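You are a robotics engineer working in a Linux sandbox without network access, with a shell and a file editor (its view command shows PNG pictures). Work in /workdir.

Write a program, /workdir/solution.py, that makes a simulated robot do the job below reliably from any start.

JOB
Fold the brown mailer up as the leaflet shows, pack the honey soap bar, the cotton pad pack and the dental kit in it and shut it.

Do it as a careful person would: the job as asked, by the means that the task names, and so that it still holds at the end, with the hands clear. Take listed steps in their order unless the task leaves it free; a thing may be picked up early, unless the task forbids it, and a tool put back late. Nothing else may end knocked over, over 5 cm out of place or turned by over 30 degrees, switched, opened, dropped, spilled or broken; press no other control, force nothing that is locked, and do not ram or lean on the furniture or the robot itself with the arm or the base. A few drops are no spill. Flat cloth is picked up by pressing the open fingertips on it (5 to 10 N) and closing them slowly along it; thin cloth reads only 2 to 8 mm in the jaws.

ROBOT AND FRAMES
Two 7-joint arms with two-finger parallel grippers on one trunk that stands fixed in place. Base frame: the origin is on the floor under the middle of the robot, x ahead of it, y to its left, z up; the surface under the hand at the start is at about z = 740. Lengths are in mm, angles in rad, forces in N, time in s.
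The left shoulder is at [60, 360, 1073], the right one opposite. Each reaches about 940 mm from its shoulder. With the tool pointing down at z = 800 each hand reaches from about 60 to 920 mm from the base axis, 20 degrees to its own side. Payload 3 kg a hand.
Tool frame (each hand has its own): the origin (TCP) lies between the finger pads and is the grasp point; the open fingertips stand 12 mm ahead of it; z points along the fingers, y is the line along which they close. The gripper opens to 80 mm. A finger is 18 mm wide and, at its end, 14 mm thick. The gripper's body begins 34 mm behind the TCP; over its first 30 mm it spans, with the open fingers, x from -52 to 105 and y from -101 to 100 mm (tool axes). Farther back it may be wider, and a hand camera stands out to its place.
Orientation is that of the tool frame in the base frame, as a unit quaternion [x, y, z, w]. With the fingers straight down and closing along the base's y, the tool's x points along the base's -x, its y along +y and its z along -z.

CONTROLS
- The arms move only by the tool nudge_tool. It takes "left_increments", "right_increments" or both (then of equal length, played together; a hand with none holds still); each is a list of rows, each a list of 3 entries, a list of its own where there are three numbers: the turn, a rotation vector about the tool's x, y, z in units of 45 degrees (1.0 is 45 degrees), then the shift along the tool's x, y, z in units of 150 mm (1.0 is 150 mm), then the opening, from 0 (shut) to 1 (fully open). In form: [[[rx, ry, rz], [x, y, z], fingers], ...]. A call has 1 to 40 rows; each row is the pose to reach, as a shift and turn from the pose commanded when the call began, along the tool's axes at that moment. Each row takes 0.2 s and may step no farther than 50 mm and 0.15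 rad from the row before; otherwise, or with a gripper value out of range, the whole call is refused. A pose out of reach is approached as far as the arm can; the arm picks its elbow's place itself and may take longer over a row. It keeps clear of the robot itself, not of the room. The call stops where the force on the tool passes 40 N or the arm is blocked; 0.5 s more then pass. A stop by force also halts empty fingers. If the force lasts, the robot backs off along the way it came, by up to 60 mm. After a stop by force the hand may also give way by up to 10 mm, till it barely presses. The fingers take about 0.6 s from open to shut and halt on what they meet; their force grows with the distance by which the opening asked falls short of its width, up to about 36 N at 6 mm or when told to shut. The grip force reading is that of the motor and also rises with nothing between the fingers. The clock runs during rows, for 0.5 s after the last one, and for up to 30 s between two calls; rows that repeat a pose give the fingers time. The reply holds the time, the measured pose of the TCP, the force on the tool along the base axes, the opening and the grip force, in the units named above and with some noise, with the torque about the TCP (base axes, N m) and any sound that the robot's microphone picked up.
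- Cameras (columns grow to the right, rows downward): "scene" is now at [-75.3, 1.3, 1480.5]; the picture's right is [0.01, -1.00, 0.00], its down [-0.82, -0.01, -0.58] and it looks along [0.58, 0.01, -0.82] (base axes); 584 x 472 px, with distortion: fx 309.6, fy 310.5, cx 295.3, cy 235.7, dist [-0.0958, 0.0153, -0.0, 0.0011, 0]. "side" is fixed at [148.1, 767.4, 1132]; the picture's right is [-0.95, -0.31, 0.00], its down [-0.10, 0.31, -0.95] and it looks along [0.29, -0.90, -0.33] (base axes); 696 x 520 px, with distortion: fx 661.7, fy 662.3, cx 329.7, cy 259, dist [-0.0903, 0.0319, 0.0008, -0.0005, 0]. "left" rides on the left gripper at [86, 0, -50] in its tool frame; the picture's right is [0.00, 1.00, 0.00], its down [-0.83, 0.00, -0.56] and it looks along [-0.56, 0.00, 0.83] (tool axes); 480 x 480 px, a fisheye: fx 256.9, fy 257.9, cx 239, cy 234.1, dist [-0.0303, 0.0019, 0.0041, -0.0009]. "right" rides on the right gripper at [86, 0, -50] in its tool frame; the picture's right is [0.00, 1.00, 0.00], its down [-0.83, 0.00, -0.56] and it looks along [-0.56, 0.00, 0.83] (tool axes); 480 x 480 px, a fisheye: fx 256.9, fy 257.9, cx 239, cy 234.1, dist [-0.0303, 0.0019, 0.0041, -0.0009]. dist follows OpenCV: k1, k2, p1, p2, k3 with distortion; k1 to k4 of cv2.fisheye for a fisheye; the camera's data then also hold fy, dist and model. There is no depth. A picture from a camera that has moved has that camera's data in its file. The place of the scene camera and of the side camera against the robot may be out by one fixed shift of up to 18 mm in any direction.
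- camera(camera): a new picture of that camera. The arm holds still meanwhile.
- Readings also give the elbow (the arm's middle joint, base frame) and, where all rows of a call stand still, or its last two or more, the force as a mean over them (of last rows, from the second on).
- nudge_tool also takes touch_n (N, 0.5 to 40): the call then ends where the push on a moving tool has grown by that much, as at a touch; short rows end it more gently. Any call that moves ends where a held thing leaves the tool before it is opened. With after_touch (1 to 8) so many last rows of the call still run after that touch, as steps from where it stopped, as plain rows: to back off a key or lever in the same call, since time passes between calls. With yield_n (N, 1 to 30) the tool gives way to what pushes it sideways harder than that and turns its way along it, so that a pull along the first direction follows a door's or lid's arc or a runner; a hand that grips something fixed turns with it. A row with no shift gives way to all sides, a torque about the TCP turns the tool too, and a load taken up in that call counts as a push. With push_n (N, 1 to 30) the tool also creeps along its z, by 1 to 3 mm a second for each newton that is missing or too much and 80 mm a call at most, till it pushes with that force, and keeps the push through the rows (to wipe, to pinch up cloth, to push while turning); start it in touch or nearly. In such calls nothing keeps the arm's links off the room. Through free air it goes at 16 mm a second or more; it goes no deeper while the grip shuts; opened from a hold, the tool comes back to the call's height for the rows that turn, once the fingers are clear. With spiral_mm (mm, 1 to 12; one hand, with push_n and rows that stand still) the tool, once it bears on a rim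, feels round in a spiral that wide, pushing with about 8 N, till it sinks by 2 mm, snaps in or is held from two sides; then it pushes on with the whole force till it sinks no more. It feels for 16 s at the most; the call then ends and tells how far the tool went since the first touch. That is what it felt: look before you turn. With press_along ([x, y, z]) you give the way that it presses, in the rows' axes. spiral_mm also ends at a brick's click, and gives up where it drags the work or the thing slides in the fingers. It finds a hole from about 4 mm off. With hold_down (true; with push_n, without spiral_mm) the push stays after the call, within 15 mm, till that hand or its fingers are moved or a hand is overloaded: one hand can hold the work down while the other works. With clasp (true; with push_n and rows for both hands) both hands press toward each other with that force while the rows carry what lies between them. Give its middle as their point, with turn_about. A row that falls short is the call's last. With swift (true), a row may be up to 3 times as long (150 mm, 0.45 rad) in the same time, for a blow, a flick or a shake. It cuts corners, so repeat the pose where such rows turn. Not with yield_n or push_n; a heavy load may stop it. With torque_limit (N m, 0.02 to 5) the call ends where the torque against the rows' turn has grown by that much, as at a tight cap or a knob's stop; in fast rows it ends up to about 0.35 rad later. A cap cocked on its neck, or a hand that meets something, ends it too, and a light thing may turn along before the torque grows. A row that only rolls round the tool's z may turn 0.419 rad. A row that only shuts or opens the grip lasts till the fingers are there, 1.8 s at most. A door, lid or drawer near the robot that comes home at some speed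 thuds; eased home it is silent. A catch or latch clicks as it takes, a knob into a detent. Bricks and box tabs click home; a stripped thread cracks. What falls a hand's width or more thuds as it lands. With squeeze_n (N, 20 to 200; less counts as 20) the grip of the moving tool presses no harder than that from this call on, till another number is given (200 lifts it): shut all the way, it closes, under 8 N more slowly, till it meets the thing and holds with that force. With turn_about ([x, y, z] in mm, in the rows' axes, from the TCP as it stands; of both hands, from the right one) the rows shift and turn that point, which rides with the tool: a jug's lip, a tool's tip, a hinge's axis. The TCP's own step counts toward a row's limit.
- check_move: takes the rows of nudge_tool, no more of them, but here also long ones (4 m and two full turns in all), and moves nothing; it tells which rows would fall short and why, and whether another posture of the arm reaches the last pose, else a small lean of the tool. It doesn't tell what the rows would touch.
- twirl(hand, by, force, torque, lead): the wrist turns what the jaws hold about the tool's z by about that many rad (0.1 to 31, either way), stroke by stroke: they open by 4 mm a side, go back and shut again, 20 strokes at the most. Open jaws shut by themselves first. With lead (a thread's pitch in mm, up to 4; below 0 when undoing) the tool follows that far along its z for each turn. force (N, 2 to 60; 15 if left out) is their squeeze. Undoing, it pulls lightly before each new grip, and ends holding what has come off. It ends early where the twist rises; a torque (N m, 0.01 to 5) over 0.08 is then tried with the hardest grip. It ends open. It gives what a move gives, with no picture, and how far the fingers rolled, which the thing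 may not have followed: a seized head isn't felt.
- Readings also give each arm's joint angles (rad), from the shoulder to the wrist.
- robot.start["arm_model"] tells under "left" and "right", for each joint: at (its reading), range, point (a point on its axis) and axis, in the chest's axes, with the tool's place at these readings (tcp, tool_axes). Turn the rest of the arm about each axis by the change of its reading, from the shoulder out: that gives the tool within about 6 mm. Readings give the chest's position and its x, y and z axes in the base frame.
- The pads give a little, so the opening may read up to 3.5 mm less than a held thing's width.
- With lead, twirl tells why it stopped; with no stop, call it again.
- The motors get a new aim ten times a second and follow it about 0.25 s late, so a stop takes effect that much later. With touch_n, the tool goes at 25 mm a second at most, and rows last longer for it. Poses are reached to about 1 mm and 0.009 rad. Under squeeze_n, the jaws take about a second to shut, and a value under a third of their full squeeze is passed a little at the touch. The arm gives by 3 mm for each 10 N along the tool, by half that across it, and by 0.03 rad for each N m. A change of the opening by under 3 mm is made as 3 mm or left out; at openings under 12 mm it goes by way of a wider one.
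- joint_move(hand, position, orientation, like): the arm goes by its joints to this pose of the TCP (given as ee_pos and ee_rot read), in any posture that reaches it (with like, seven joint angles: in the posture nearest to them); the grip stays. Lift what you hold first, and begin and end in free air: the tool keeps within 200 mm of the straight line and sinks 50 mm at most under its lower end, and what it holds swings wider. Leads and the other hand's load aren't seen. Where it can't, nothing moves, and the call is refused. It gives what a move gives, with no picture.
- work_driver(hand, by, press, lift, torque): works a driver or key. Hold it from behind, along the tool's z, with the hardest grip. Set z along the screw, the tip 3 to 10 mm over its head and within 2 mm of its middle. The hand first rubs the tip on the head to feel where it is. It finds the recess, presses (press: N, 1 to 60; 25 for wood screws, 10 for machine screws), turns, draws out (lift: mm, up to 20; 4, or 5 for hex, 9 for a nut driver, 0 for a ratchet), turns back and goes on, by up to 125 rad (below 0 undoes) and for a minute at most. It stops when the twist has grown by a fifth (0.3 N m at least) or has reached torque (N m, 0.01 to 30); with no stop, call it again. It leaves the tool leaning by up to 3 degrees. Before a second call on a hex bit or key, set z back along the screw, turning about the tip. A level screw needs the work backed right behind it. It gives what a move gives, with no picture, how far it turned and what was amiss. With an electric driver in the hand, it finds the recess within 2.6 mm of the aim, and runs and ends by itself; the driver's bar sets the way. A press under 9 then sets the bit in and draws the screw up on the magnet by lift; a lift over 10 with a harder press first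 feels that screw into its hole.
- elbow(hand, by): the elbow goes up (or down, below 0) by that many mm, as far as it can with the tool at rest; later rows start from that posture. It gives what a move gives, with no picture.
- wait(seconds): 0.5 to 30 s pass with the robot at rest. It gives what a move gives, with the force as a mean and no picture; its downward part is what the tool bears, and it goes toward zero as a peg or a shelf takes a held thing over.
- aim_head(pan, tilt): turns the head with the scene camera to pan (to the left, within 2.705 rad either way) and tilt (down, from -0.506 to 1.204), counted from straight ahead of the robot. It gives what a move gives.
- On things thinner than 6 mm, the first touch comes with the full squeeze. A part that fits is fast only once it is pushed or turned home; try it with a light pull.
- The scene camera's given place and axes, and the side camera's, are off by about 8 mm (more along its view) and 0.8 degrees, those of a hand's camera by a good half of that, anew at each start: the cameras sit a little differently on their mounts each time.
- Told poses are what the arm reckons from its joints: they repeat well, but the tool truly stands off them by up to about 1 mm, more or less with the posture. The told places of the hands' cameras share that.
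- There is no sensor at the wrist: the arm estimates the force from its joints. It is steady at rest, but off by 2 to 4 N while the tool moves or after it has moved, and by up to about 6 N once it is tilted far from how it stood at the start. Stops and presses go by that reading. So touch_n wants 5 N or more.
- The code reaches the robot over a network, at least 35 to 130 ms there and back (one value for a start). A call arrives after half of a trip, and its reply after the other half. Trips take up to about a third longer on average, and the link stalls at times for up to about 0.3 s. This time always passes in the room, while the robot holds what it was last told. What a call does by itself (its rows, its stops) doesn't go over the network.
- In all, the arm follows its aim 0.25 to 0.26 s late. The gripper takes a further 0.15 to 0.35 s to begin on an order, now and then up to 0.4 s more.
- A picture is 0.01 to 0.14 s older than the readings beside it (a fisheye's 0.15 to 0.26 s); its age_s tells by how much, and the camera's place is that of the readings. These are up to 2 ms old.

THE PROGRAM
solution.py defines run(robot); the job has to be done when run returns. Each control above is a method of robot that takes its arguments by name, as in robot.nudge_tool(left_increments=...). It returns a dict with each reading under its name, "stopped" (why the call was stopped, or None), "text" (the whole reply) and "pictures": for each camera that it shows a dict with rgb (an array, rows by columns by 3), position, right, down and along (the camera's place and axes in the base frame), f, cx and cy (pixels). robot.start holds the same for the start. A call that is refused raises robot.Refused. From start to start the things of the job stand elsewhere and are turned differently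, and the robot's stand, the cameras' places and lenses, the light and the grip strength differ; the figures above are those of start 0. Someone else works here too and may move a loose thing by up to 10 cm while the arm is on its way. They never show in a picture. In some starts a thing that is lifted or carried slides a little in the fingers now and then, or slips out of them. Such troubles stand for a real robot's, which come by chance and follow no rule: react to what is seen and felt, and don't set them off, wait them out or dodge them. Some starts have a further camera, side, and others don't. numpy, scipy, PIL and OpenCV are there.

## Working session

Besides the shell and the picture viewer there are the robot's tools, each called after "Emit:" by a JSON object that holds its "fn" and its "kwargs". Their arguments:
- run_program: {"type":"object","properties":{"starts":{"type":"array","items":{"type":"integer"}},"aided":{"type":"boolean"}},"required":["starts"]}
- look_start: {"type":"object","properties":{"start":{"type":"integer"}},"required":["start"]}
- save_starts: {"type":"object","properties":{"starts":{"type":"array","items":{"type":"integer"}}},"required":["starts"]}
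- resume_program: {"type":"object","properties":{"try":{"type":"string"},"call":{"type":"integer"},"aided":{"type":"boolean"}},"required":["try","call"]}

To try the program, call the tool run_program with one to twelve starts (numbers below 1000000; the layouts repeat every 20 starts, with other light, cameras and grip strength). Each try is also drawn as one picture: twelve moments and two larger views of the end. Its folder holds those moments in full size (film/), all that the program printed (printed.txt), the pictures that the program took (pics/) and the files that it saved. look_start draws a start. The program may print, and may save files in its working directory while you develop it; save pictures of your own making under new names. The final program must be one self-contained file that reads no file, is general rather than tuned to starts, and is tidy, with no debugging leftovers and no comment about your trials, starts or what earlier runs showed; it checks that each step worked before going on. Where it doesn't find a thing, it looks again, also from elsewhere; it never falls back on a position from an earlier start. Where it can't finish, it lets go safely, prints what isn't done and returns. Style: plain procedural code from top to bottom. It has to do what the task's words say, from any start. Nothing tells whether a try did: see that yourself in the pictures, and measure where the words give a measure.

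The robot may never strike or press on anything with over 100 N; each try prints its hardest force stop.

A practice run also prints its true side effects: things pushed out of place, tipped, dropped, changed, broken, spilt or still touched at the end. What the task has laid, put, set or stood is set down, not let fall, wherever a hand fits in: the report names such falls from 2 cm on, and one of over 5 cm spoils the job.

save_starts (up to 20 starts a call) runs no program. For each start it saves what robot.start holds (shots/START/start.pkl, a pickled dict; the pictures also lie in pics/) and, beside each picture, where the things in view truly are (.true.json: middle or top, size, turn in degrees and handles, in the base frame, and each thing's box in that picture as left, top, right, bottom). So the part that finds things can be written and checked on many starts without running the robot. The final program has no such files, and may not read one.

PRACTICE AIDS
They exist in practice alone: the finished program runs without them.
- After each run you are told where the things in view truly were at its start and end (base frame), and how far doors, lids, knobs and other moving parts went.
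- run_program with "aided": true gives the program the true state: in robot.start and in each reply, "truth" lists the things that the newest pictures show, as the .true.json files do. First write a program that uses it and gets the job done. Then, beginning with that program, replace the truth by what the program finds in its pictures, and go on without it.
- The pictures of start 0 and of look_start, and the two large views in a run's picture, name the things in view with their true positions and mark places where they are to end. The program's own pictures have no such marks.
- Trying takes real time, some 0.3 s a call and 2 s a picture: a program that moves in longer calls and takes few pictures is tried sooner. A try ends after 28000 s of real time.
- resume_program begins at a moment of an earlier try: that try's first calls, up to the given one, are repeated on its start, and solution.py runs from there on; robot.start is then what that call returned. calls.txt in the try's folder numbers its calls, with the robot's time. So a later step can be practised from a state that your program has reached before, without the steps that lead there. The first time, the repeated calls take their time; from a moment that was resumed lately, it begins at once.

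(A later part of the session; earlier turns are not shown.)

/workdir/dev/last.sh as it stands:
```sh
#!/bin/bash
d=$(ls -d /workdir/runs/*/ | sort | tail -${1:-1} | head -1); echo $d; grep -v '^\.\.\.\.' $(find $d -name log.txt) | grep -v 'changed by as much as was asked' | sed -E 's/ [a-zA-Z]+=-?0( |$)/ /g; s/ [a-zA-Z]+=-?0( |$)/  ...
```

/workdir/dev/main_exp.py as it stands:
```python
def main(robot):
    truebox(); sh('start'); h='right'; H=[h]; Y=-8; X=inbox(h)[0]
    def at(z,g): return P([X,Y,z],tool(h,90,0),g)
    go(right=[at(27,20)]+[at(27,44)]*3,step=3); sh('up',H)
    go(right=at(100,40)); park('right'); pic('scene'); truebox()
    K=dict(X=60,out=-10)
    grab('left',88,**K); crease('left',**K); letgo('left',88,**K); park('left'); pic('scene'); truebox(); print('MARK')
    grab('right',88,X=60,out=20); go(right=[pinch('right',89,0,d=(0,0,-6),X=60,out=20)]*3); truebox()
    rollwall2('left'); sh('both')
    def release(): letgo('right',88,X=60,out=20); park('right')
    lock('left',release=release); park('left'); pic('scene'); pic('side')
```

```bash
cd /workdir; dev/last.sh | cut -c1-200 | tail -60; tail -1 runs/052*/calls.txt
```

```text
/workdir/runs/052_start18/
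start |l [-300.1 -20.2 150.2] e[0. 0. 0.] 0.0d F[2.2 0.5 -1.7] w51 q[0.3 -0. 0.6 0.3] |r [94.6 -7.1 22.8] e[0. 0. 0.] 0.0d F[0.4 -4.8 12. ] w20 q[-0.7 0.9 0.4 -0.5] F=87 B=88 lfe=80 rfe=90 rbe=90 ro=9
up |r [95.4 -8.2 22.8] e[0.7 -0.1 -4.2] 0.4d F[-0.1 -1.2 -0.3] w44 q[-0.7 0.9 0.4 -0.5] F=87 B=88 lfe=80 rfe=90 rbe=90 ro=90 rt=82 ri=98 rw=1 M[510, -165, 741] y-85 t0
 pic scene lfe=80 rfe=90 lbe=73 ro=90 rt=82 rw=1 M[510, -165, 741] y-85 t0
at |l [-61.5 -59. 36.2] e[0.5 -0.2 0.5] 0.3d F[0.1 1.6 -1.5] w57 q[0.4 -0.5 0.8 -0.2] F=87 B=88 lfe=80 rfe=90 lbe=73 ri=98 M[510, -165, 741] y-85 t0
grab |l [-61.3 -57.5 36.2] e[0.8 -0.1 0.5] 0.3d F[0.4 1.7 -0.3] w3 q[0.4 -0.5 0.8 -0.3] F=90 B=88 lfe=80 rfe=90 lbe=73 ri=98 M[510, -165, 742] y-85 t0
roll |l [-109.2 -57.7 51.7] e[0.5 -0.2 3.7] 0.4d F[1.8 1.3 3.1] w3 q[0.8 -0.7 -0.4 -0.7] F=90 B=87 lfe=87 rfe=90 lbe=86 lo=58 lt=1 ri=98 M[506, -117, 825] y-85 t58
down |l [-61.5 -58. 36.8] e[0.4 -0.5 1.1] 0.7d F[0.2 2.2 2.9] w3 q[0.4 -0.5 0.8 -0.3] F=90 B=88 lfe=87 rfe=90 lbe=84 lo=30 lt=1 ri=98 M[510, -164, 742] y-85 t0
letgo |l [-62. -61.8 115.3] e[0.1 -0.2 0.7] 0.3d F[0.9 1.1 -0.3] w56 q[0.4 -0.4 0.9 -0.3] F=90 B=88 lfe=87 lbe=84 lo=30 lt=1 rt=82 M[508, -165, 741] y-85 t0
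 pic scene lfe=87 rfe=90 lo=30 lt=1 ro=90 rt=82 ri=98 rw=1 M[508, -165, 741] y-85 t0
MARK
at |r [56.1 -59.1 31.7] e[0.2 -0.3 -4.5] 0.5d F[1.7 -0.5 1.1] w55 q[-2.3 0.3 0.1 -1.8] F=90 B=88 lfe=87 rfe=90 lbe=84 rbe=90 ro=90 rt=82 ri=98 rw=1 M[508, -165, 741] y-85 t0
grab |r [56.9 -57.8 32. ] e[1. -0.2 -4.2] 0.1d F[0.8 -0.5 -0.3] w3 q[-2.4 0.4 0.2 -1.9] F=90 B=88 lfe=87 rfe=90 lbe=84 rbe=90 ro=90 rt=82 ri=98 rw=1 M[508, -165, 742] y-85 t0
up50 |l [-235.3 -8.4 73.6] e[0.3 -0.5 0.2] 0.3d F[0.1 2.2 -1.3] w80 q[0.2 0.6 0.3 0.1] F=90 B=88 rfe=90 rbe=90 lo=46 lt=3 li=3 ro=90 rt=82 ri=98 M[508, -165, 742] y-85 t0
up70 |l [-195.5 -8.6 94.2] e[-0.3 -0.6 2.5] 0.6d F[-1.9 0.7 1.9] w80 q[0.2 0.5 0.3 0.3] F=89 lfe=87 rfe=90 rbe=90 lo=60 lt=9 li=8 ro=90 rt=82 ri=98 M[508, -166, 741] y-85 t0
up88 |l [-154.6 -8.5 95.2] e[-0.5 -0.5 0. ] 0.2d F[0.4 2.4 -0.4] w80 q[0.1 0.4 0.3 0.4] F=89 lfe=89 rfe=90 rbe=90 lo=84 lt=6 li=6 ro=90 rt=82 ri=98 M[508, -166, 741] y-85 t0
80,102 |l [-131.5 -8.2 88.8] e[-0.3 -0.2 0.5] 0.3d F[-3.1 2.3 -0.1] w79 q[0.1 0.4 0.3 0.5] F=89 lfe=90 rfe=90 lbe=90 lo=90 lt=18 li=12 ro=90 rt=82 ri=98 M[508, -166, 742] y-85 t0
66,95 |l [-118.2 -8.3 81.6] e[-1. -0.4 0.3] 0.2d F[-2. 3. -1.5] w79 q[0.1 0.4 0.3 0.5] F=89 lfe=90 rfe=90 lbe=90 lo=90 lt=39 li=12 ro=90 rt=82 ri=98 M[508, -166, 742] y-85 t0
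56,84 |l [-106.9 -8.6 71.2] e[0.2 -0.6 0.9] 0.3d F[-1.7 2.3 -1.1] w80 q[0.1 0.4 0.3 0.5] F=89 lfe=90 rfe=90 lbe=90 lo=90 lt=59 li=11 ro=90 rt=82 ri=98 M[509, -166, 742] y-85 t0
 pic side F=89 lfe=90 rfe=90 lbe=90 lo=90 lt=59 li=11 ro=90 rt=82 ri=98 M[509, -166, 742] y-85 t0
56,70 |l [-106.9 -8.8 58. ] e[0.2 -0.8 1.7] 0.5d F[2. 1.2 3.2] w80 q[0.1 0.4 0.3 0.5] F=89 lfe=90 rfe=90 lbe=89 lo=88 lt=84 li=11 ro=90 rt=82 ri=98 M[508, -166, 741] y-85 t0
56,55 |l [-106.8 -8.6 43.2] e[0.3 -0.6 1.9] 0.6d F[2.4 1.3 3.8] w80 q[0.2 0.4 0.3 0.5] F=89 lfe=90 rfe=90 lbe=89 rbe=90 lo=88 lt=99 li=23 ro=90 rt=82 ri=98 M[508, -166, 741] y-85 t0
56,40 |l [-106.4 -8.9 27.5] e[0.7 -0.9 1.2] 0.5d F[0.9 0.6 2.7] w80 q[0.2 0.4 0.2 0.5] F=89 lfe=89 rfe=90 lbe=90 rbe=90 lo=89 lt=98 li=45 ro=90 rt=82 ri=98 M[508, -166, 741] y-85 t0
56,30 |l [-106.4 -8.9 17.7] e[0.7 -1. 1.4] 0.5d F[1.1 0.1 1.1] w80 q[0.2 0.4 0.2 0.4] F=89 lfe=90 rfe=90 lbe=89 rbe=90 lo=89 lt=98 li=52 ro=90 rt=82 ri=98 M[508, -166, 741] y-85 t0
 pic side F=89 lfe=90 rfe=90 lbe=89 rbe=90 lo=89 lt=98 li=52 ro=90 rt=82 ri=98 M[508, -166, 741] y-85 t0
both |l [-106.4 -8.9 17.7] e[0.7 -1. 1.4] 0.5d F[1.1 0.1 1.1] w80 q[0.2 0.4 0.2 0.4] |r [57. -57.6 31.2] e[1.1 0.6 1. ] 0.2d F[1. 0.3 10.6] w3 q[-2.4 0.3 0.1 -1.9] F=89 lfe=90 rfe=90 lbe=89 rbe=90 lo=
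round |l [-93. -10. 22.4] e[3.1 -2. 2.4] 0.4d F[4.3 -3.4 2.4] w30 q[0.1 0.4 0.2 0.5] F=89 lfe=90 rfe=90 lbe=89 rbe=90 lo=89 lt=98 li=64 ro=90 rt=82 ri=98 M[508, -163, 741] y-85 t0
letgo |r [56.9 -61.1 110.7] e[1. 0.4 -4.4] 0.3d F[1.8 -0.7 -0.3] w56 q[-1.9 0.6 0.4 -2. ] F=88 B=88 lfe=89 rfe=90 lbe=89 lo=89 lt=98 li=62 ro=90 rt=82 ri=98 M[508, -159, 741] y-85 t0
released |l [-95.2 -7.8 22.6] e[0.8 0.1 2.6] 0.4d F[1.8 0.1 4.1] w29 q[0.1 0.4 0.2 0.5] F=88 B=88 lfe=90 rfe=90 lbe=90 lo=89 lt=98 li=62 ri=98 M[508, -159, 741] y-85 t0
upright |l [-92.4 -8.6 25.2] e[0.6 -0.5 0.2] 0.4d F[1.5 0.8 -1.2] w24 q[-0.1 0.2 0.5 0.8] F=88 B=88 lfe=89 rfe=90 lbe=89 lo=89 lt=98 li=64 ri=98 M[509, -160, 742] y-85 t0
shut |l [-93.9 -8. 26.1] e[1. 0.1 1.1] 0.8d F[0.9 1.8 0.8] w20 q[-0.1 0.2 0.5 0.7] F=88 B=88 lfe=90 rfe=90 lbe=90 lo=90 lt=86 li=79 ri=98 M[509, -160, 742] y-85 t1
Traceback (most recent call last):
 File "solution.py", line 95, in run
 try: main(robot)
 ~~~~^^^^^^^
 File "solution.py", line 296, in main
 lock('left',release=release); park('left'); pic('scene'); pic('side')
 ~~~~^^^^^^^^^^^^^^^^^^^^^^^^
 File "solution.py", line 276, in lock
 click(h,Y)
 ~~~~~^^^^^
 File "solution.py", line 281, in click
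 if S['last'][h+'_gripper_width']>12: raise Stop('wall not closed')
 ^^^^^^^^^^^^^^^^^^^^^^^^^^^^^
<run_path>.Stop: wall not closed

end |l [-93.9 -8. 26.1] e[1. 0.1 1.1] 0.8d F[0.9 1.8 0.8] w20 q[-0.1 0.2 0.5 0.7] |r [330.5 -40.1 216.3] e[0.5 -0.1 -3.7] 0.3d F[0.4 -1.9 -0.9] w50 q[-1.9 0.4 0.8 -1.2] F=88 B=88 lfe=90 rfe=90 lbe=90 
164 433.6 s nudge_tool
```

```bash
cd /workdir; ls dev; wc -l dev/*.py
```

```text
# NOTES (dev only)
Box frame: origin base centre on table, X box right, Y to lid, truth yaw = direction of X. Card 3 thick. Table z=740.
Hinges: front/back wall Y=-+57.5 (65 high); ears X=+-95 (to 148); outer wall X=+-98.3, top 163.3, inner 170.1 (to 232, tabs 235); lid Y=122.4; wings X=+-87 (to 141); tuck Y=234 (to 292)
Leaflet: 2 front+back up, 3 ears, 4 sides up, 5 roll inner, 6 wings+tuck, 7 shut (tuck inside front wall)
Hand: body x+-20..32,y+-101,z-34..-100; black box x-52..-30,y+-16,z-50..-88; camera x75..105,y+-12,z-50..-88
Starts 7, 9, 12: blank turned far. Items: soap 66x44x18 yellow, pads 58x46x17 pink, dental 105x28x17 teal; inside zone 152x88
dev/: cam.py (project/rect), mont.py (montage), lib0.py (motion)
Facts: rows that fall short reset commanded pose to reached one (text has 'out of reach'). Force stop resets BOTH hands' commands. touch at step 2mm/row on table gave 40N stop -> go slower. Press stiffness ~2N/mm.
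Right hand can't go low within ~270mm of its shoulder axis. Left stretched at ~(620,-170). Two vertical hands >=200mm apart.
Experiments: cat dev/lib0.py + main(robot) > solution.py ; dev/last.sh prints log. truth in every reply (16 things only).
Run 007: friction lift of flat edge WORKS (closed vertical finger side face, tip z~1, preload>=2mm; lateral stiffness 2.3N/mm) but holder must press the BASE panel itself (else weakest crease bends). push_n+hold_down holds well. touch step .7mm/row, touch_n 5 OK.
Ideas: gripping a raised panel & turning about its hinge needs no holder (table reacts). Side wall roll: pinch double wall to click. Tuck flap must be >=106deg to enter. Dental kit along X needs lid bent back (test range).
cam.py
exp010.py
geom_truth.py
hd.py
kin.py
last.sh
lib0.py
main_exp.py
mk.sh
model.py
mont.py
prim.py
   27 dev/cam.py
  112 dev/exp010.py
   15 dev/geom_truth.py
    4 dev/hd.py
   36 dev/kin.py
   97 dev/lib0.py
   11 dev/main_exp.py
   57 dev/model.py
   13 dev/mont.py
  188 dev/prim.py
  560 total
```

```bash
cd /workdir; cat dev/lib0.py; cat dev/prim.py; cat dev/mk.sh dev/last.sh
```

```text
import numpy as np, cv2, time, pickle
from scipy.spatial.transform import Rotation as Rot
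np.set_printoptions(precision=1, suppress=True, linewidth=200)
HANDS=('left','right')
S={}
def init(robot):
    S['robot']=robot; S['last']=robot.start; S['cmd']={}; S['grip']={}
    for h in HANDS:
        S['cmd'][h]=measured(h); S['grip'][h]=robot.start[h+'_gripper_width']
def measured(h):
    r=S['last']; return np.array(r[h+'_ee_pos'],float), Rot.from_quat(r[h+'_ee_rot']).as_matrix()
def unit(v):
    v=np.asarray(v,float); return v/np.linalg.norm(v)
def frame(z,x):
    z=unit(z); x=np.asarray(x,float); x=unit(x-z*(x@z)); return np.column_stack([x,np.cross(z,x),z])
def rz(a): return Rot.from_rotvec([0,0,np.radians(a)]).as_matrix()
def rx(a): return Rot.from_rotvec([np.radians(a),0,0]).as_matrix()
def ry(a): return Rot.from_rotvec([0,np.radians(a),0]).as_matrix()
DOWN=frame([0,0,-1],[-1,0,0])
class Stop(Exception): pass
FLAT=frame([0,0,-1],[1,0,0]); AZMID={'left':82.,'right':255.}
def split(h,R):
    ax=np.cross([0,0,-1.],R[:,2]); n=np.linalg.norm(ax); sw=ax/max(n,1e-9)*np.arctan2(n,-R[2,2])
    x=Rot.from_rotvec(-sw).apply(R[:,0]); m=AZMID[h]
    return np.r_[sw[:2],np.radians((np.degrees(np.arctan2(x[1],x[0]))-m+180)%360-180+m)]
def join(v): return Rot.from_rotvec([v[0],v[1],0]).as_matrix()@rz(np.degrees(v[2]))@FLAT
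def go(step=45,turn=0.14,soft=False,**kw):
    """left=[(p,R,grip),...], right=[...] equal length"""
    ways={h:kw.pop(h) for h in HANDS if h in kw}
    ways={h:(w if isinstance(w,list) else [w]) for h,w in ways.items()}
    n=max(len(w) for w in ways.values())
    cur={h:(*S['cmd'][h],S['grip'][h]) for h in ways}
    rows={h:[] for h in ways}
    for i in range(n):
        nxt={}
        for h,w in ways.items():
            t=tuple(w[min(i,len(w)-1)])+(None,None)
            nxt[h]=tuple(cur[h][k] if t[k] is None else t[k] for k in range(3))
        v0={h:split(h,cur[h][1]) for h in ways}; rv={h:split(h,nxt[h][1])-v0[h] for h in ways}
        m=max(1,*[int(np.ceil(max(np.linalg.norm(nxt[h][0]-cur[h][0])/step,(np.linalg.norm(rv[h][:2])+abs(rv[h][2]))/turn)-1e-6)) for h in ways])
        fr=[k/m for k in range(1,m+1)]
        big=max(max(np.linalg.norm(nxt[h][0]-cur[h][0]),200*np.linalg.norm(rv[h])) for h in ways)/m
        if i==n-1 and big>12: fr=fr[:-1]+[1-q/m for q in (0.45,0.17,0.04,0)]
        for h in ways:
            for s in fr:
                rows[h].append((cur[h][0]+(np.asarray(nxt[h][0],float)-cur[h][0])*s,join(v0[h]+rv[h]*s),cur[h][2]+(nxt[h][2]-cur[h][2])*s))
            cur[h]=rows[h][-1]
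    N=len(next(iter(rows.values())))
    for a in range(0,N,40):
        args={}
        for h in ways:
            p0,R0=S['cmd'][h]
            args[h+'_increments']=[[list(map(float,Rot.from_matrix(R0.T@R).as_rotvec()/(np.pi/4))),list(map(float,R0.T@(p-p0)/150)),float(np.clip(g/80,0,1))] for p,R,g in rows[h][a:a+40]]
        r=S['last']=S['robot'].nudge_tool(**args,**kw)
        for h in ways:
            p,R,g=rows[h][min(a+40,N)-1]
            S['grip'][h]=g
            short=np.linalg.norm(measured(h)[0]-p)>12 or Rot.from_matrix(measured(h)[1].T@R).magnitude()>0.08
            if short and not r['stopped']: print('SHORT',h,measured(h)[0]-p,Rot.from_matrix(measured(h)[1].T@R).magnitude(),r[h+'_joint angles'])
            S['cmd'][h]=measured(h) if (short or r['stopped'] or 'push_n' in kw or 'yield_n' in kw) else (p,R)
        for l in r['text'].split('\n'):
            if not l.startswith(('clock','left_','right_','chest','head','left joints','right joints','stops so')) and (l.startswith('heard') or l[30:90] not in S.setdefault('seen',set())):
                print('NOTE',l); S.setdefault('seen',set()).add(l[30:90] if 'as much as' in l else '')
        if r['stopped']:
            if not soft and not ('touch_n' in kw and 'as much as' in r['text']): raise Stop(r['stopped'])
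            break
        if short and not soft and 'push_n' not in kw: raise Stop('short')
    return r
def show(tag=''):
    r=S['last']
    print(tag,'t=%.1f'%r['clock'],*[f"| {h[0]} {np.array(r[h+'_ee_pos'])} err {measured(h)[0]-S['cmd'][h][0]} {np.degrees(Rot.from_matrix(measured(h)[1].T@S['cmd'][h][1]).magnitude()):.1f}d F {np.array(r[h+'_wrist_force'])} w {r[h+'_gripper_width']} g {r[h+'_grip_force']}" for h in HANDS])
TR={}
SHORT={'front wall':'F','back wall':'B','lid':'L','tuck flap':'T','left front ear':'lfe','right front ear':'rfe','left back ear':'lbe','right back ear':'rbe','left outer wall':'lo','left wall top':'lt','left inner wall':'li','right outer wall':'ro','right wall top':'rt','right inner wall':'ri','left lid wing':'lw','right lid wing':'rw'}
def truth(r=None):
    r=r or S['last']; T={t['name']:t for t in r.get('truth',[])}; TR.update(T)
    s=' '.join(f"{v}={T['brown mailer '+k]['now']:.0f}" for k,v in SHORT.items() if 'brown mailer '+k in T)
    m=T.get('brown mailer')
    return s+(f" M{[int(v) for v in m['centre']]} y{m['yaw']:.0f} t{m['tilt']}" if m else '')
def pic(c):
    r=S['robot'].camera(camera=c); print('  pic',c,truth(r)); return r['pictures'][c]
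def setbox(x,y,yaw):
    S['O']=np.array([x,y,740.]); S['B']=rz(yaw)
def P(p,R,g=None,tip=(0,0,12)):
    Rw=S['B']@R; return (S['O']+S['B']@np.asarray(p,float)-Rw@np.asarray(tip,float),Rw,g)
def inbox(h,tip=(0,0,12)):
    p,R=measured(h); return S['B'].T@(p+R@np.asarray(tip,float)-S['O'])
def sh(tag='',hs=HANDS):
    r=S['last']
    print(tag,*[f"|{h[0]} {inbox(h)} e{S['B'].T@(measured(h)[0]-S['cmd'][h][0])} {np.degrees(Rot.from_matrix(measured(h)[1].T@S['cmd'][h][1]).magnitude()):.1f}d F{S['B'].T@np.array(r[h+'_wrist_force'])} w{r[h+'_gripper_width']:.0f} q{np.array(r[h+'_joint angles'])[[2,4,5,6]]}" for h in hs],truth())
def rel(h,d,g=None):
    p,R=S['cmd'][h]; return (p+S['B']@np.asarray(d,float),R,g)
def run(robot):
    import sys, traceback
    init(robot); out=sys.stdout; sys.stdout=open('log.txt','w')
    try: main(robot)
    except Exception: print(traceback.format_exc()[-700:]); sh('end')
    sys.stdout.close(); sys.stdout=out
SIDE=(-9,0,12)
def hingeframe(hp,u):
    return np.array([hp[0],hp[1],1.5]),np.array([u[0],u[1],0.])
Z=np.array([0,0,1.])
def leaning(u,lean):
    return Rot.from_rotvec(np.cross(Z,u)*np.radians(lean)).as_matrix()@frame([0,0,-1],u)
def press(h,n=24):
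    return go(**{h:[rel(h,[0,0,0])]*8},push_n=n,hold_down=True,press_along=list(S['cmd'][h][1].T@[0,0,-1.]))
def pry(h,hp,u,r0,top,pre,nst=1,R=None,tip=SIDE,g=0,zt=0.7,k=0):
    H,u=hingeframe(hp,u); R=leaning(u,0) if R is None else R
    def at(a,rr,dz=0):
        c,s=np.cos(np.radians(a)),np.sin(np.radians(a))
        return P(H+(rr-k*a)*(u*c+Z*s)+(zt-1.5+dz)*(Z*c-u*s),R,g,tip=tip)
    go(**{h:at(0,r0+7,5)},step=20); go(**{h:at(0,r0+3)},step=3)
    go(**{h:[at(0,r0-pre)]*3},step=1.2); sh('pre',[h])
    a1=np.degrees(14/r0)
    go(**{h:[at(a,r0-pre) for a in np.linspace(0,a1,4)[1:]]},step=2); sh('lift',[h])
    for i in range(nst):
        go(**{h:[at(a,r0-pre) for a in np.linspace(a1+(top-a1)*i/nst,a1+(top-a1)*(i+1)/nst,max(2,int(top/nst/3)+1))[1:]]},step=5)
        sh(f'pry',[h])
def face(hp,u,r,a,off=0,h=10,lean=25):
    H,u=hingeframe(hp,u); c,s=np.cos(np.radians(a)),np.sin(np.radians(a)); R=leaning(u,lean)
    e=u*c+Z*s; n=u*s-Z*c; K=H+r*e+1.5*n
    return P(K+h*(R[:,2] if a<90-lean else -e)+off*u,R,tip=SIDE)
def ang(n): truth(); return TR['brown mailer '+n]['now']
def wait(s): S['last']=S['robot'].wait(seconds=s)
def truebox():
    truth()
    m=TR['brown mailer']; setbox(*m['centre'][:2],m['yaw'])
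def force(h): return S['B'].T@np.array(S['last'][h+'_wrist_force'])
def hold(h,n=26,lat=(0,0),reach=14):
    go(**{h:rel(h,[0,0,-reach])},touch_n=5,step=0.7)
    go(**{h:[rel(h,[0,0,-n/3.2])]*3},step=3)
    e=np.array([lat[0],lat[1],n])-force(h)
    go(**{h:[rel(h,-e/np.array([4,4,2.6]))]*3},step=3); sh('hold2',[h])
def defl(h): return S['B'].T@(measured(h)[0]-S['cmd'][h][0])
def pry2(h,hp,u,r0,top,want,R,tip,g,zt,k=0,lift=12):
    H,u=hingeframe(hp,u)
    def at(a,rr,dz=0):
        c,s=np.cos(np.radians(a)),np.sin(np.radians(a))
        return P(H+rr*(u*c+Z*s)+(zt-1.5+dz)*(Z*c-u*s),R,g,tip=tip)
    go(**{h:at(0,r0+7,5)},step=20); go(**{h:at(0,r0+4)},step=3); r=r0+2; d=0
    for i in range(8):
        r-=np.clip((want-d)*1.2,0.5,2.5); go(**{h:at(0,r)},step=1.3); d=defl(h)@u
        if d>want-0.4: break
    a=0; da=np.degrees(lift/r0)
    while True:
        c,s=np.cos(np.radians(a)),np.sin(np.radians(a)); e=u*c+Z*s
        d=defl(h)@e; f=force(h)@e
        print(f'a {a:.0f} r {r:.1f} d {d:.1f} f {f:.1f}',truth())
        if a>=top: break
        r+=np.clip(d-want,-2,1.5)
        go(**{h:[at(a+da*i/3,r-k*a*da*i/3) for i in (1,2,3)]},step=2.5 if a==0 else 5); r-=k*a*da; a+=da
XV=np.array([1.,0,0]); YV=np.array([0,1.,0])
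SG={'left':-1,'right':1}
def pinch_local(h,phi,X=70,out=20,r=46):
    """TCP and axes in the base panel's frame for a pinch on the front wall at fold angle phi"""
    s=SG[h]; e=np.array([0,-np.cos(np.radians(phi)),np.sin(np.radians(phi))]); o=np.radians(out)
    return np.array([s*X,-57.5,1.5])+r*e, frame(-(e*np.cos(o)+s*XV*np.sin(o)),s*XV)
def pinch(h,phi,g,piv=(0,0,0),Q=np.eye(3),d=(0,0,0),**k):
    p,R=pinch_local(h,phi,**k); piv=np.asarray(piv,float)
    return P(piv+Q@(p-piv)+d,Q@R,g,tip=(0,0,0))
def tool(h,yaw,lean,roll=0):
    """camera outward at yaw 0, toward the front at yaw 90; lean toward the camera; roll lifts the inner/back finger"""
    s=SG[h]; u=np.array([s*np.cos(np.radians(yaw)),-np.sin(np.radians(yaw)),0])
    return leaning(u,lean)@rx(s*roll)
OTHER={'left':'right','right':'left'}
def inner(h,X,Y,z,lean=0,g=80,roll=0,off=7):
    """tip of the inner finger at X on the hand's own side; fingers close along X"""
    s=SG[h]; return P([s*X,Y,z],tool(h,90,lean,roll),g,tip=(0,s*(g/2+off),12))
def rear(h,X,Y,z,psi=0,lean=35,g=80):
    s=SG[h]; return P([s*X,Y,z],tool(h,psi,lean),g,tip=(0,-s*g/2,12))
def ears(h,B=85):
    H=[h]; dy=38*(1/np.tan(np.radians(B))-0.25)
    go(**{h:[inner(h,150,-90,130),inner(h,134,-85,32)]})
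    go(**{h:[inner(h,*k,32) for k in ((134,-45),(125,-30),(105,-28),(75,-30),(64,-32))]},step=10); sh('fe',H)
    wait(5)
    go(**{h:[inner(h,90,-28,32),inner(h,135,-28,32),inner(h,170,0,110)]},step=20)
    go(**{h:[rear(h,185,84+dy,110),rear(h,180,84+dy,38),rear(h,139,84+dy,38)]}); sh('behind',H)
    go(**{h:[rear(h,X,Y+dy,z) for X,Y,z in ((139,60,38),(135,45,38),(127,33,40))]},step=8); sh('be1',H)
    wait(5)
    go(**{h:[rear(h,139,55+dy,38),rear(h,150,65+dy,38),rear(h,185,65+dy,45),rear(h,200,60,90)]},step=20)
    go(**{h:[inner(h,175,48+dy,80,20),inner(h,165,48+dy,36,20)]}); sh('rest',H)
    go(**{h:[inner(h,X,Y+dy,36,20) for X,Y in ((145,47),(135,44),(120,38),(100,34),(75,36),(62,40))]},step=10); sh('be2',H)
    wait(10)
    go(**{h:[inner(h,90,32+dy,36,20),inner(h,135,32+dy,36,20),inner(h,170,10,110,10)]},step=20); sh('rest',H)
def frontwall():
    F=-YV
    go(right=[P([0,27,150],leaning(-F,30),70),P([0,27,14],leaning(-F,30),70)],left=[P([-150,-145,200],leaning(F,0),0),P([-60,-145,60],leaning(F,0),0)])
    go(left=P([2,-140,15],leaning(F,0),0))
    hold('right',18,(0,3))
    pry('left',(2,-57.5),F,65,56,4.5)
    f=lambda *a,**k: face((0,-57.5),F,65,*a,**k)
    go(left=[rel('left',[0,-30,0]),f(22,10)])
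    go(left=[f(a) for a in range(22,123,5)]); sh('over',['left']); wait(12)
    go(left=[f(a) for a in range(120,55,-10)]+[f(55,15),P([-150,-130,170],leaning(F,10))]); sh('rest',['left'])
    go(right=[P([0,40,100],leaning(YV,28)),P([80,110,80],leaning(YV,28),0)])
def drag(h,dx,dy,dyaw=0,**k):
    O,B=S['O'].copy(),S['B'].copy(); w=[]
    for f in np.linspace(0,1,9)[1:]:
        S['O']=O+f*B@np.array([dx,dy,0]); S['B']=rz(f*dyaw)@B; w.append(pinch(h,90,0,**k))
    go(**{h:w},step=15); sh('drag',[h])
def backwall(top=141,back=50):
    L=['left']; RH=ry(14)@leaning(YV,26)
    drag('left',0,-back)
    go(right=[P([65,108,40],RH,0),P([65,108,16],RH,0)])
    hold('right',20)
    def flip(t,c=0):
        p,R,g=pinch('left',max(90,t-38)-t,0,piv=(0,57.5,1.5),Q=rx(-t))
        return p-c*S['B']@rx(-t)@-YV,R,g
    go(left=[flip(a,np.clip((a-60)/15,0,2)) for a in range(3,109,3)]); sh('108',L)
    go(right=[rel('right',[0,5,12]),rel('right',[20,25,30]),P([290,150,80],leaning(YV,20))])
    go(left=[flip(a,2) for a in np.linspace(108,130,8)[1:]]); sh('130',L)
    go(left=[flip(a,2) for a in np.linspace(130,top,8)[1:]]); sh('top',L)
    wait(15)
    go(left=[flip(a,-2 if 70<a<110 else 0) for a in np.linspace(top,0,31)[1:]]); sh('back',L)
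    go(left=[pinch('left',a,0) for a in np.linspace(90,118,9)[1:]]); sh('F118',L)
    wait(12)
    go(left=[pinch('left',a,0) for a in np.linspace(118,90,6)[1:]]); sh('F90',L)
    drag('left',0,back)
def down(h): go(**{h:[pinch(h,90,0,d=(0,0,-6))]*3})
def park(h): go(**{h:P([SG[h]*330,-40,220],tool(h,60,0),50)})
def grab(h,phi=72,**k):
    go(**{h:[pinch(h,phi,56,r=115,**k),pinch(h,phi,56,**k)]}); sh('at',[h])
    go(**{h:[pinch(h,phi,0,**k)]*4})
    go(**{h:[pinch(h,a,0,**k) for a in np.linspace(phi,90,4)[1:]]}); sh('grab',[h])
def letgo(h,phi=72,**k):
    go(**{h:[pinch(h,a,0,**k) for a in (90,82,phi)]})
    go(**{h:[pinch(h,phi,g,**k) for g in (20,40,56,56,56)]})
    go(**{h:pinch(h,phi,56,r=125,**k)}); sh('letgo',[h])
def crease(h,top=60,**k):
    s=SG[h]
    def at(a): return pinch(h,90,0,piv=(s*98.3,0,1.5),Q=ry(s*a),d=(0,0,-2*np.clip((a-30)/20,0,1)),**k)
    go(**{h:[at(a) for a in np.linspace(0,top,21)[1:]]}); sh('roll',[h])
    wait(5)
    go(**{h:[at(a) for a in np.linspace(top,0,13)[1:]]}); sh('down',[h])
def rollwall(h,a0=30,Y=0):
    H=[h]; g=44
    def back(X,z): return inner(h,X,Y,z,g=g,off=13)
    def arc(a,dx=0): return back(98.3+134*np.cos(np.radians(a))+4+dx,1.5+134*np.sin(np.radians(a))-20)
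    go(**{h:[back(270,150),arc(a0,25),arc(a0,3)]})
    for a in (30,50,70,88):
        go(**{h:[arc(b) for b in np.linspace(max(a0,a-20),a,4)[1:]]},step=10); sh(f'up{a}',H)
    for X,z in ((82,108),(66,98),(54,84),(50,70),(50,55),(50,40),(50,26)):
        go(**{h:back(X,z)},step=6); sh(f'{X},{z}',H)
        if z in (84,26): pic('side')
    s=SG[h]
    go(**{h:[P([s*x,Y,26],tool(h,90,0),g) for x,g in ((88,36),(90,28),(92,22),(94,16),(95,12),(95,12))]}); sh('close',H)
    go(**{h:[P([s*95,Y,26],tool(h,90,0),0)]*4}); sh('shut',H); print(S['last']['text'][-300:])
    go(**{h:[P([s*95,Y,26],tool(h,90,0),40)]*4}); sh('open',H)
    go(**{h:[P([s*95,Y,100],tool(h,90,0),40),P([s*250,Y,150],tool(h,90,0),40)]}); sh('out',H)
def vhold(h,B0=72,X=98):
    s=SG[h]
    def at(b,dz=0,g=40):
        c,n=np.cos(np.radians(b)),np.sin(np.radians(b))
        return P([s*X,57.5+54.2*c-40.5*n-17,1.5+54.2*n+40.5*c+dz],tool(h,90,0),g,tip=(0,0,-34))
    b0=B0-4
    go(**{h:[P([s*200,0,130],tool(h,90,0),40),P([s*X,15,85],tool(h,90,0),40),at(b0,6)]}); sh('above',[h])
    go(**{h:[at(b0,-3.5)]*2},step=2); sh('on',[h])
    for b0,b1 in ((b0,80),(80,86),(86,91)):
        go(**{h:[at(b,-3.5) for b in np.linspace(b0,b1,4)]},step=3); sh(f'v{b1}',[h])
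    go(**{h:[at(90,-5,0)]*5}); sh('pinched',[h])
def rollwall2(h,a0=30,Y=-8):
    H=[h]; s=SG[h]
    def back(X,z,g=80,roll=-15): return inner(h,X,Y,z,g=g,off=13,roll=roll)
    def arc(a,dx=0,low=20): return back(98.3+134*np.cos(np.radians(a))+dx,1.5+134*np.sin(np.radians(a))-low)
    go(**{h:[back(270,150),arc(a0,25,12),arc(a0,3,12)]})
    for a in (50,70,88):
        go(**{h:[arc(b,0,12+(b-a0)*0.25) for b in np.linspace(max(a0,a-20),a,4)[1:]]},step=10); sh(f'up{a}',H)
    for X,z in ((80,102),(66,95),(56,84),(56,70),(56,55),(56,40),(56,30)):
        go(**{h:back(X,z)},step=6); sh(f'{X},{z}',H)
        if z in (84,30): pic('side')
def lock(h,Y=-8,release=None,roll=-15):
    H=[h]; s=SG[h]
    def back(X,z,g=80): return inner(h,X,Y,z,g=g,off=13,roll=roll)
    go(**{h:[back(62,28,60),back(68,27,40),back(70,27,28),back(70,27,28)]},step=4); sh('round',H)
    if release: release(); sh('released',H)
    go(**{h:[P([s*93,Y,25],tool(h,90,0),24)]*2},step=4); sh('upright',H)
    click(h,Y)
def click(h,Y=-8):
    H=[h]; s=SG[h]
    def at(z,g): return P([s*95,Y,z],tool(h,90,0),g)
    go(**{h:[at(25,14)]*3+[at(25,0)]*5}); sh('shut',H)
    if S['last'][h+'_gripper_width']>12: raise Stop('wall not closed')
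    go(**{h:[at(25,20)]*4}); sh('open',H)
    go(**{h:[at(17,20)]*8},step=2); sh('press',H)
    go(**{h:[at(26,20),at(26,44),at(26,44),at(26,44)]},step=5); sh('up',H)
    go(**{h:at(100,44)}); sh('out',H)
#!/bin/bash
# usage: dev/mk.sh < main.py
cat > /workdir/dev/main_exp.py
cat /workdir/dev/lib0.py /workdir/dev/prim.py /workdir/dev/main_exp.py > /workdir/solution.py
python3 -m py_compile /workdir/solution.py
#!/bin/bash
d=$(ls -d /workdir/runs/*/ | sort | tail -${1:-1} | head -1); echo $d; grep -v '^\.\.\.\.' $(find $d -name log.txt) | grep -v 'changed by as much as was asked' | sed -E 's/ [a-zA-Z]+=-?0( |$)/ /g; s/ [a-zA-Z]+=-?0( |$)/ /g; s/ [a-zA-Z]+=-?0( |$)/ /g; s/ +/ /g; s/\[ /[/g'
```

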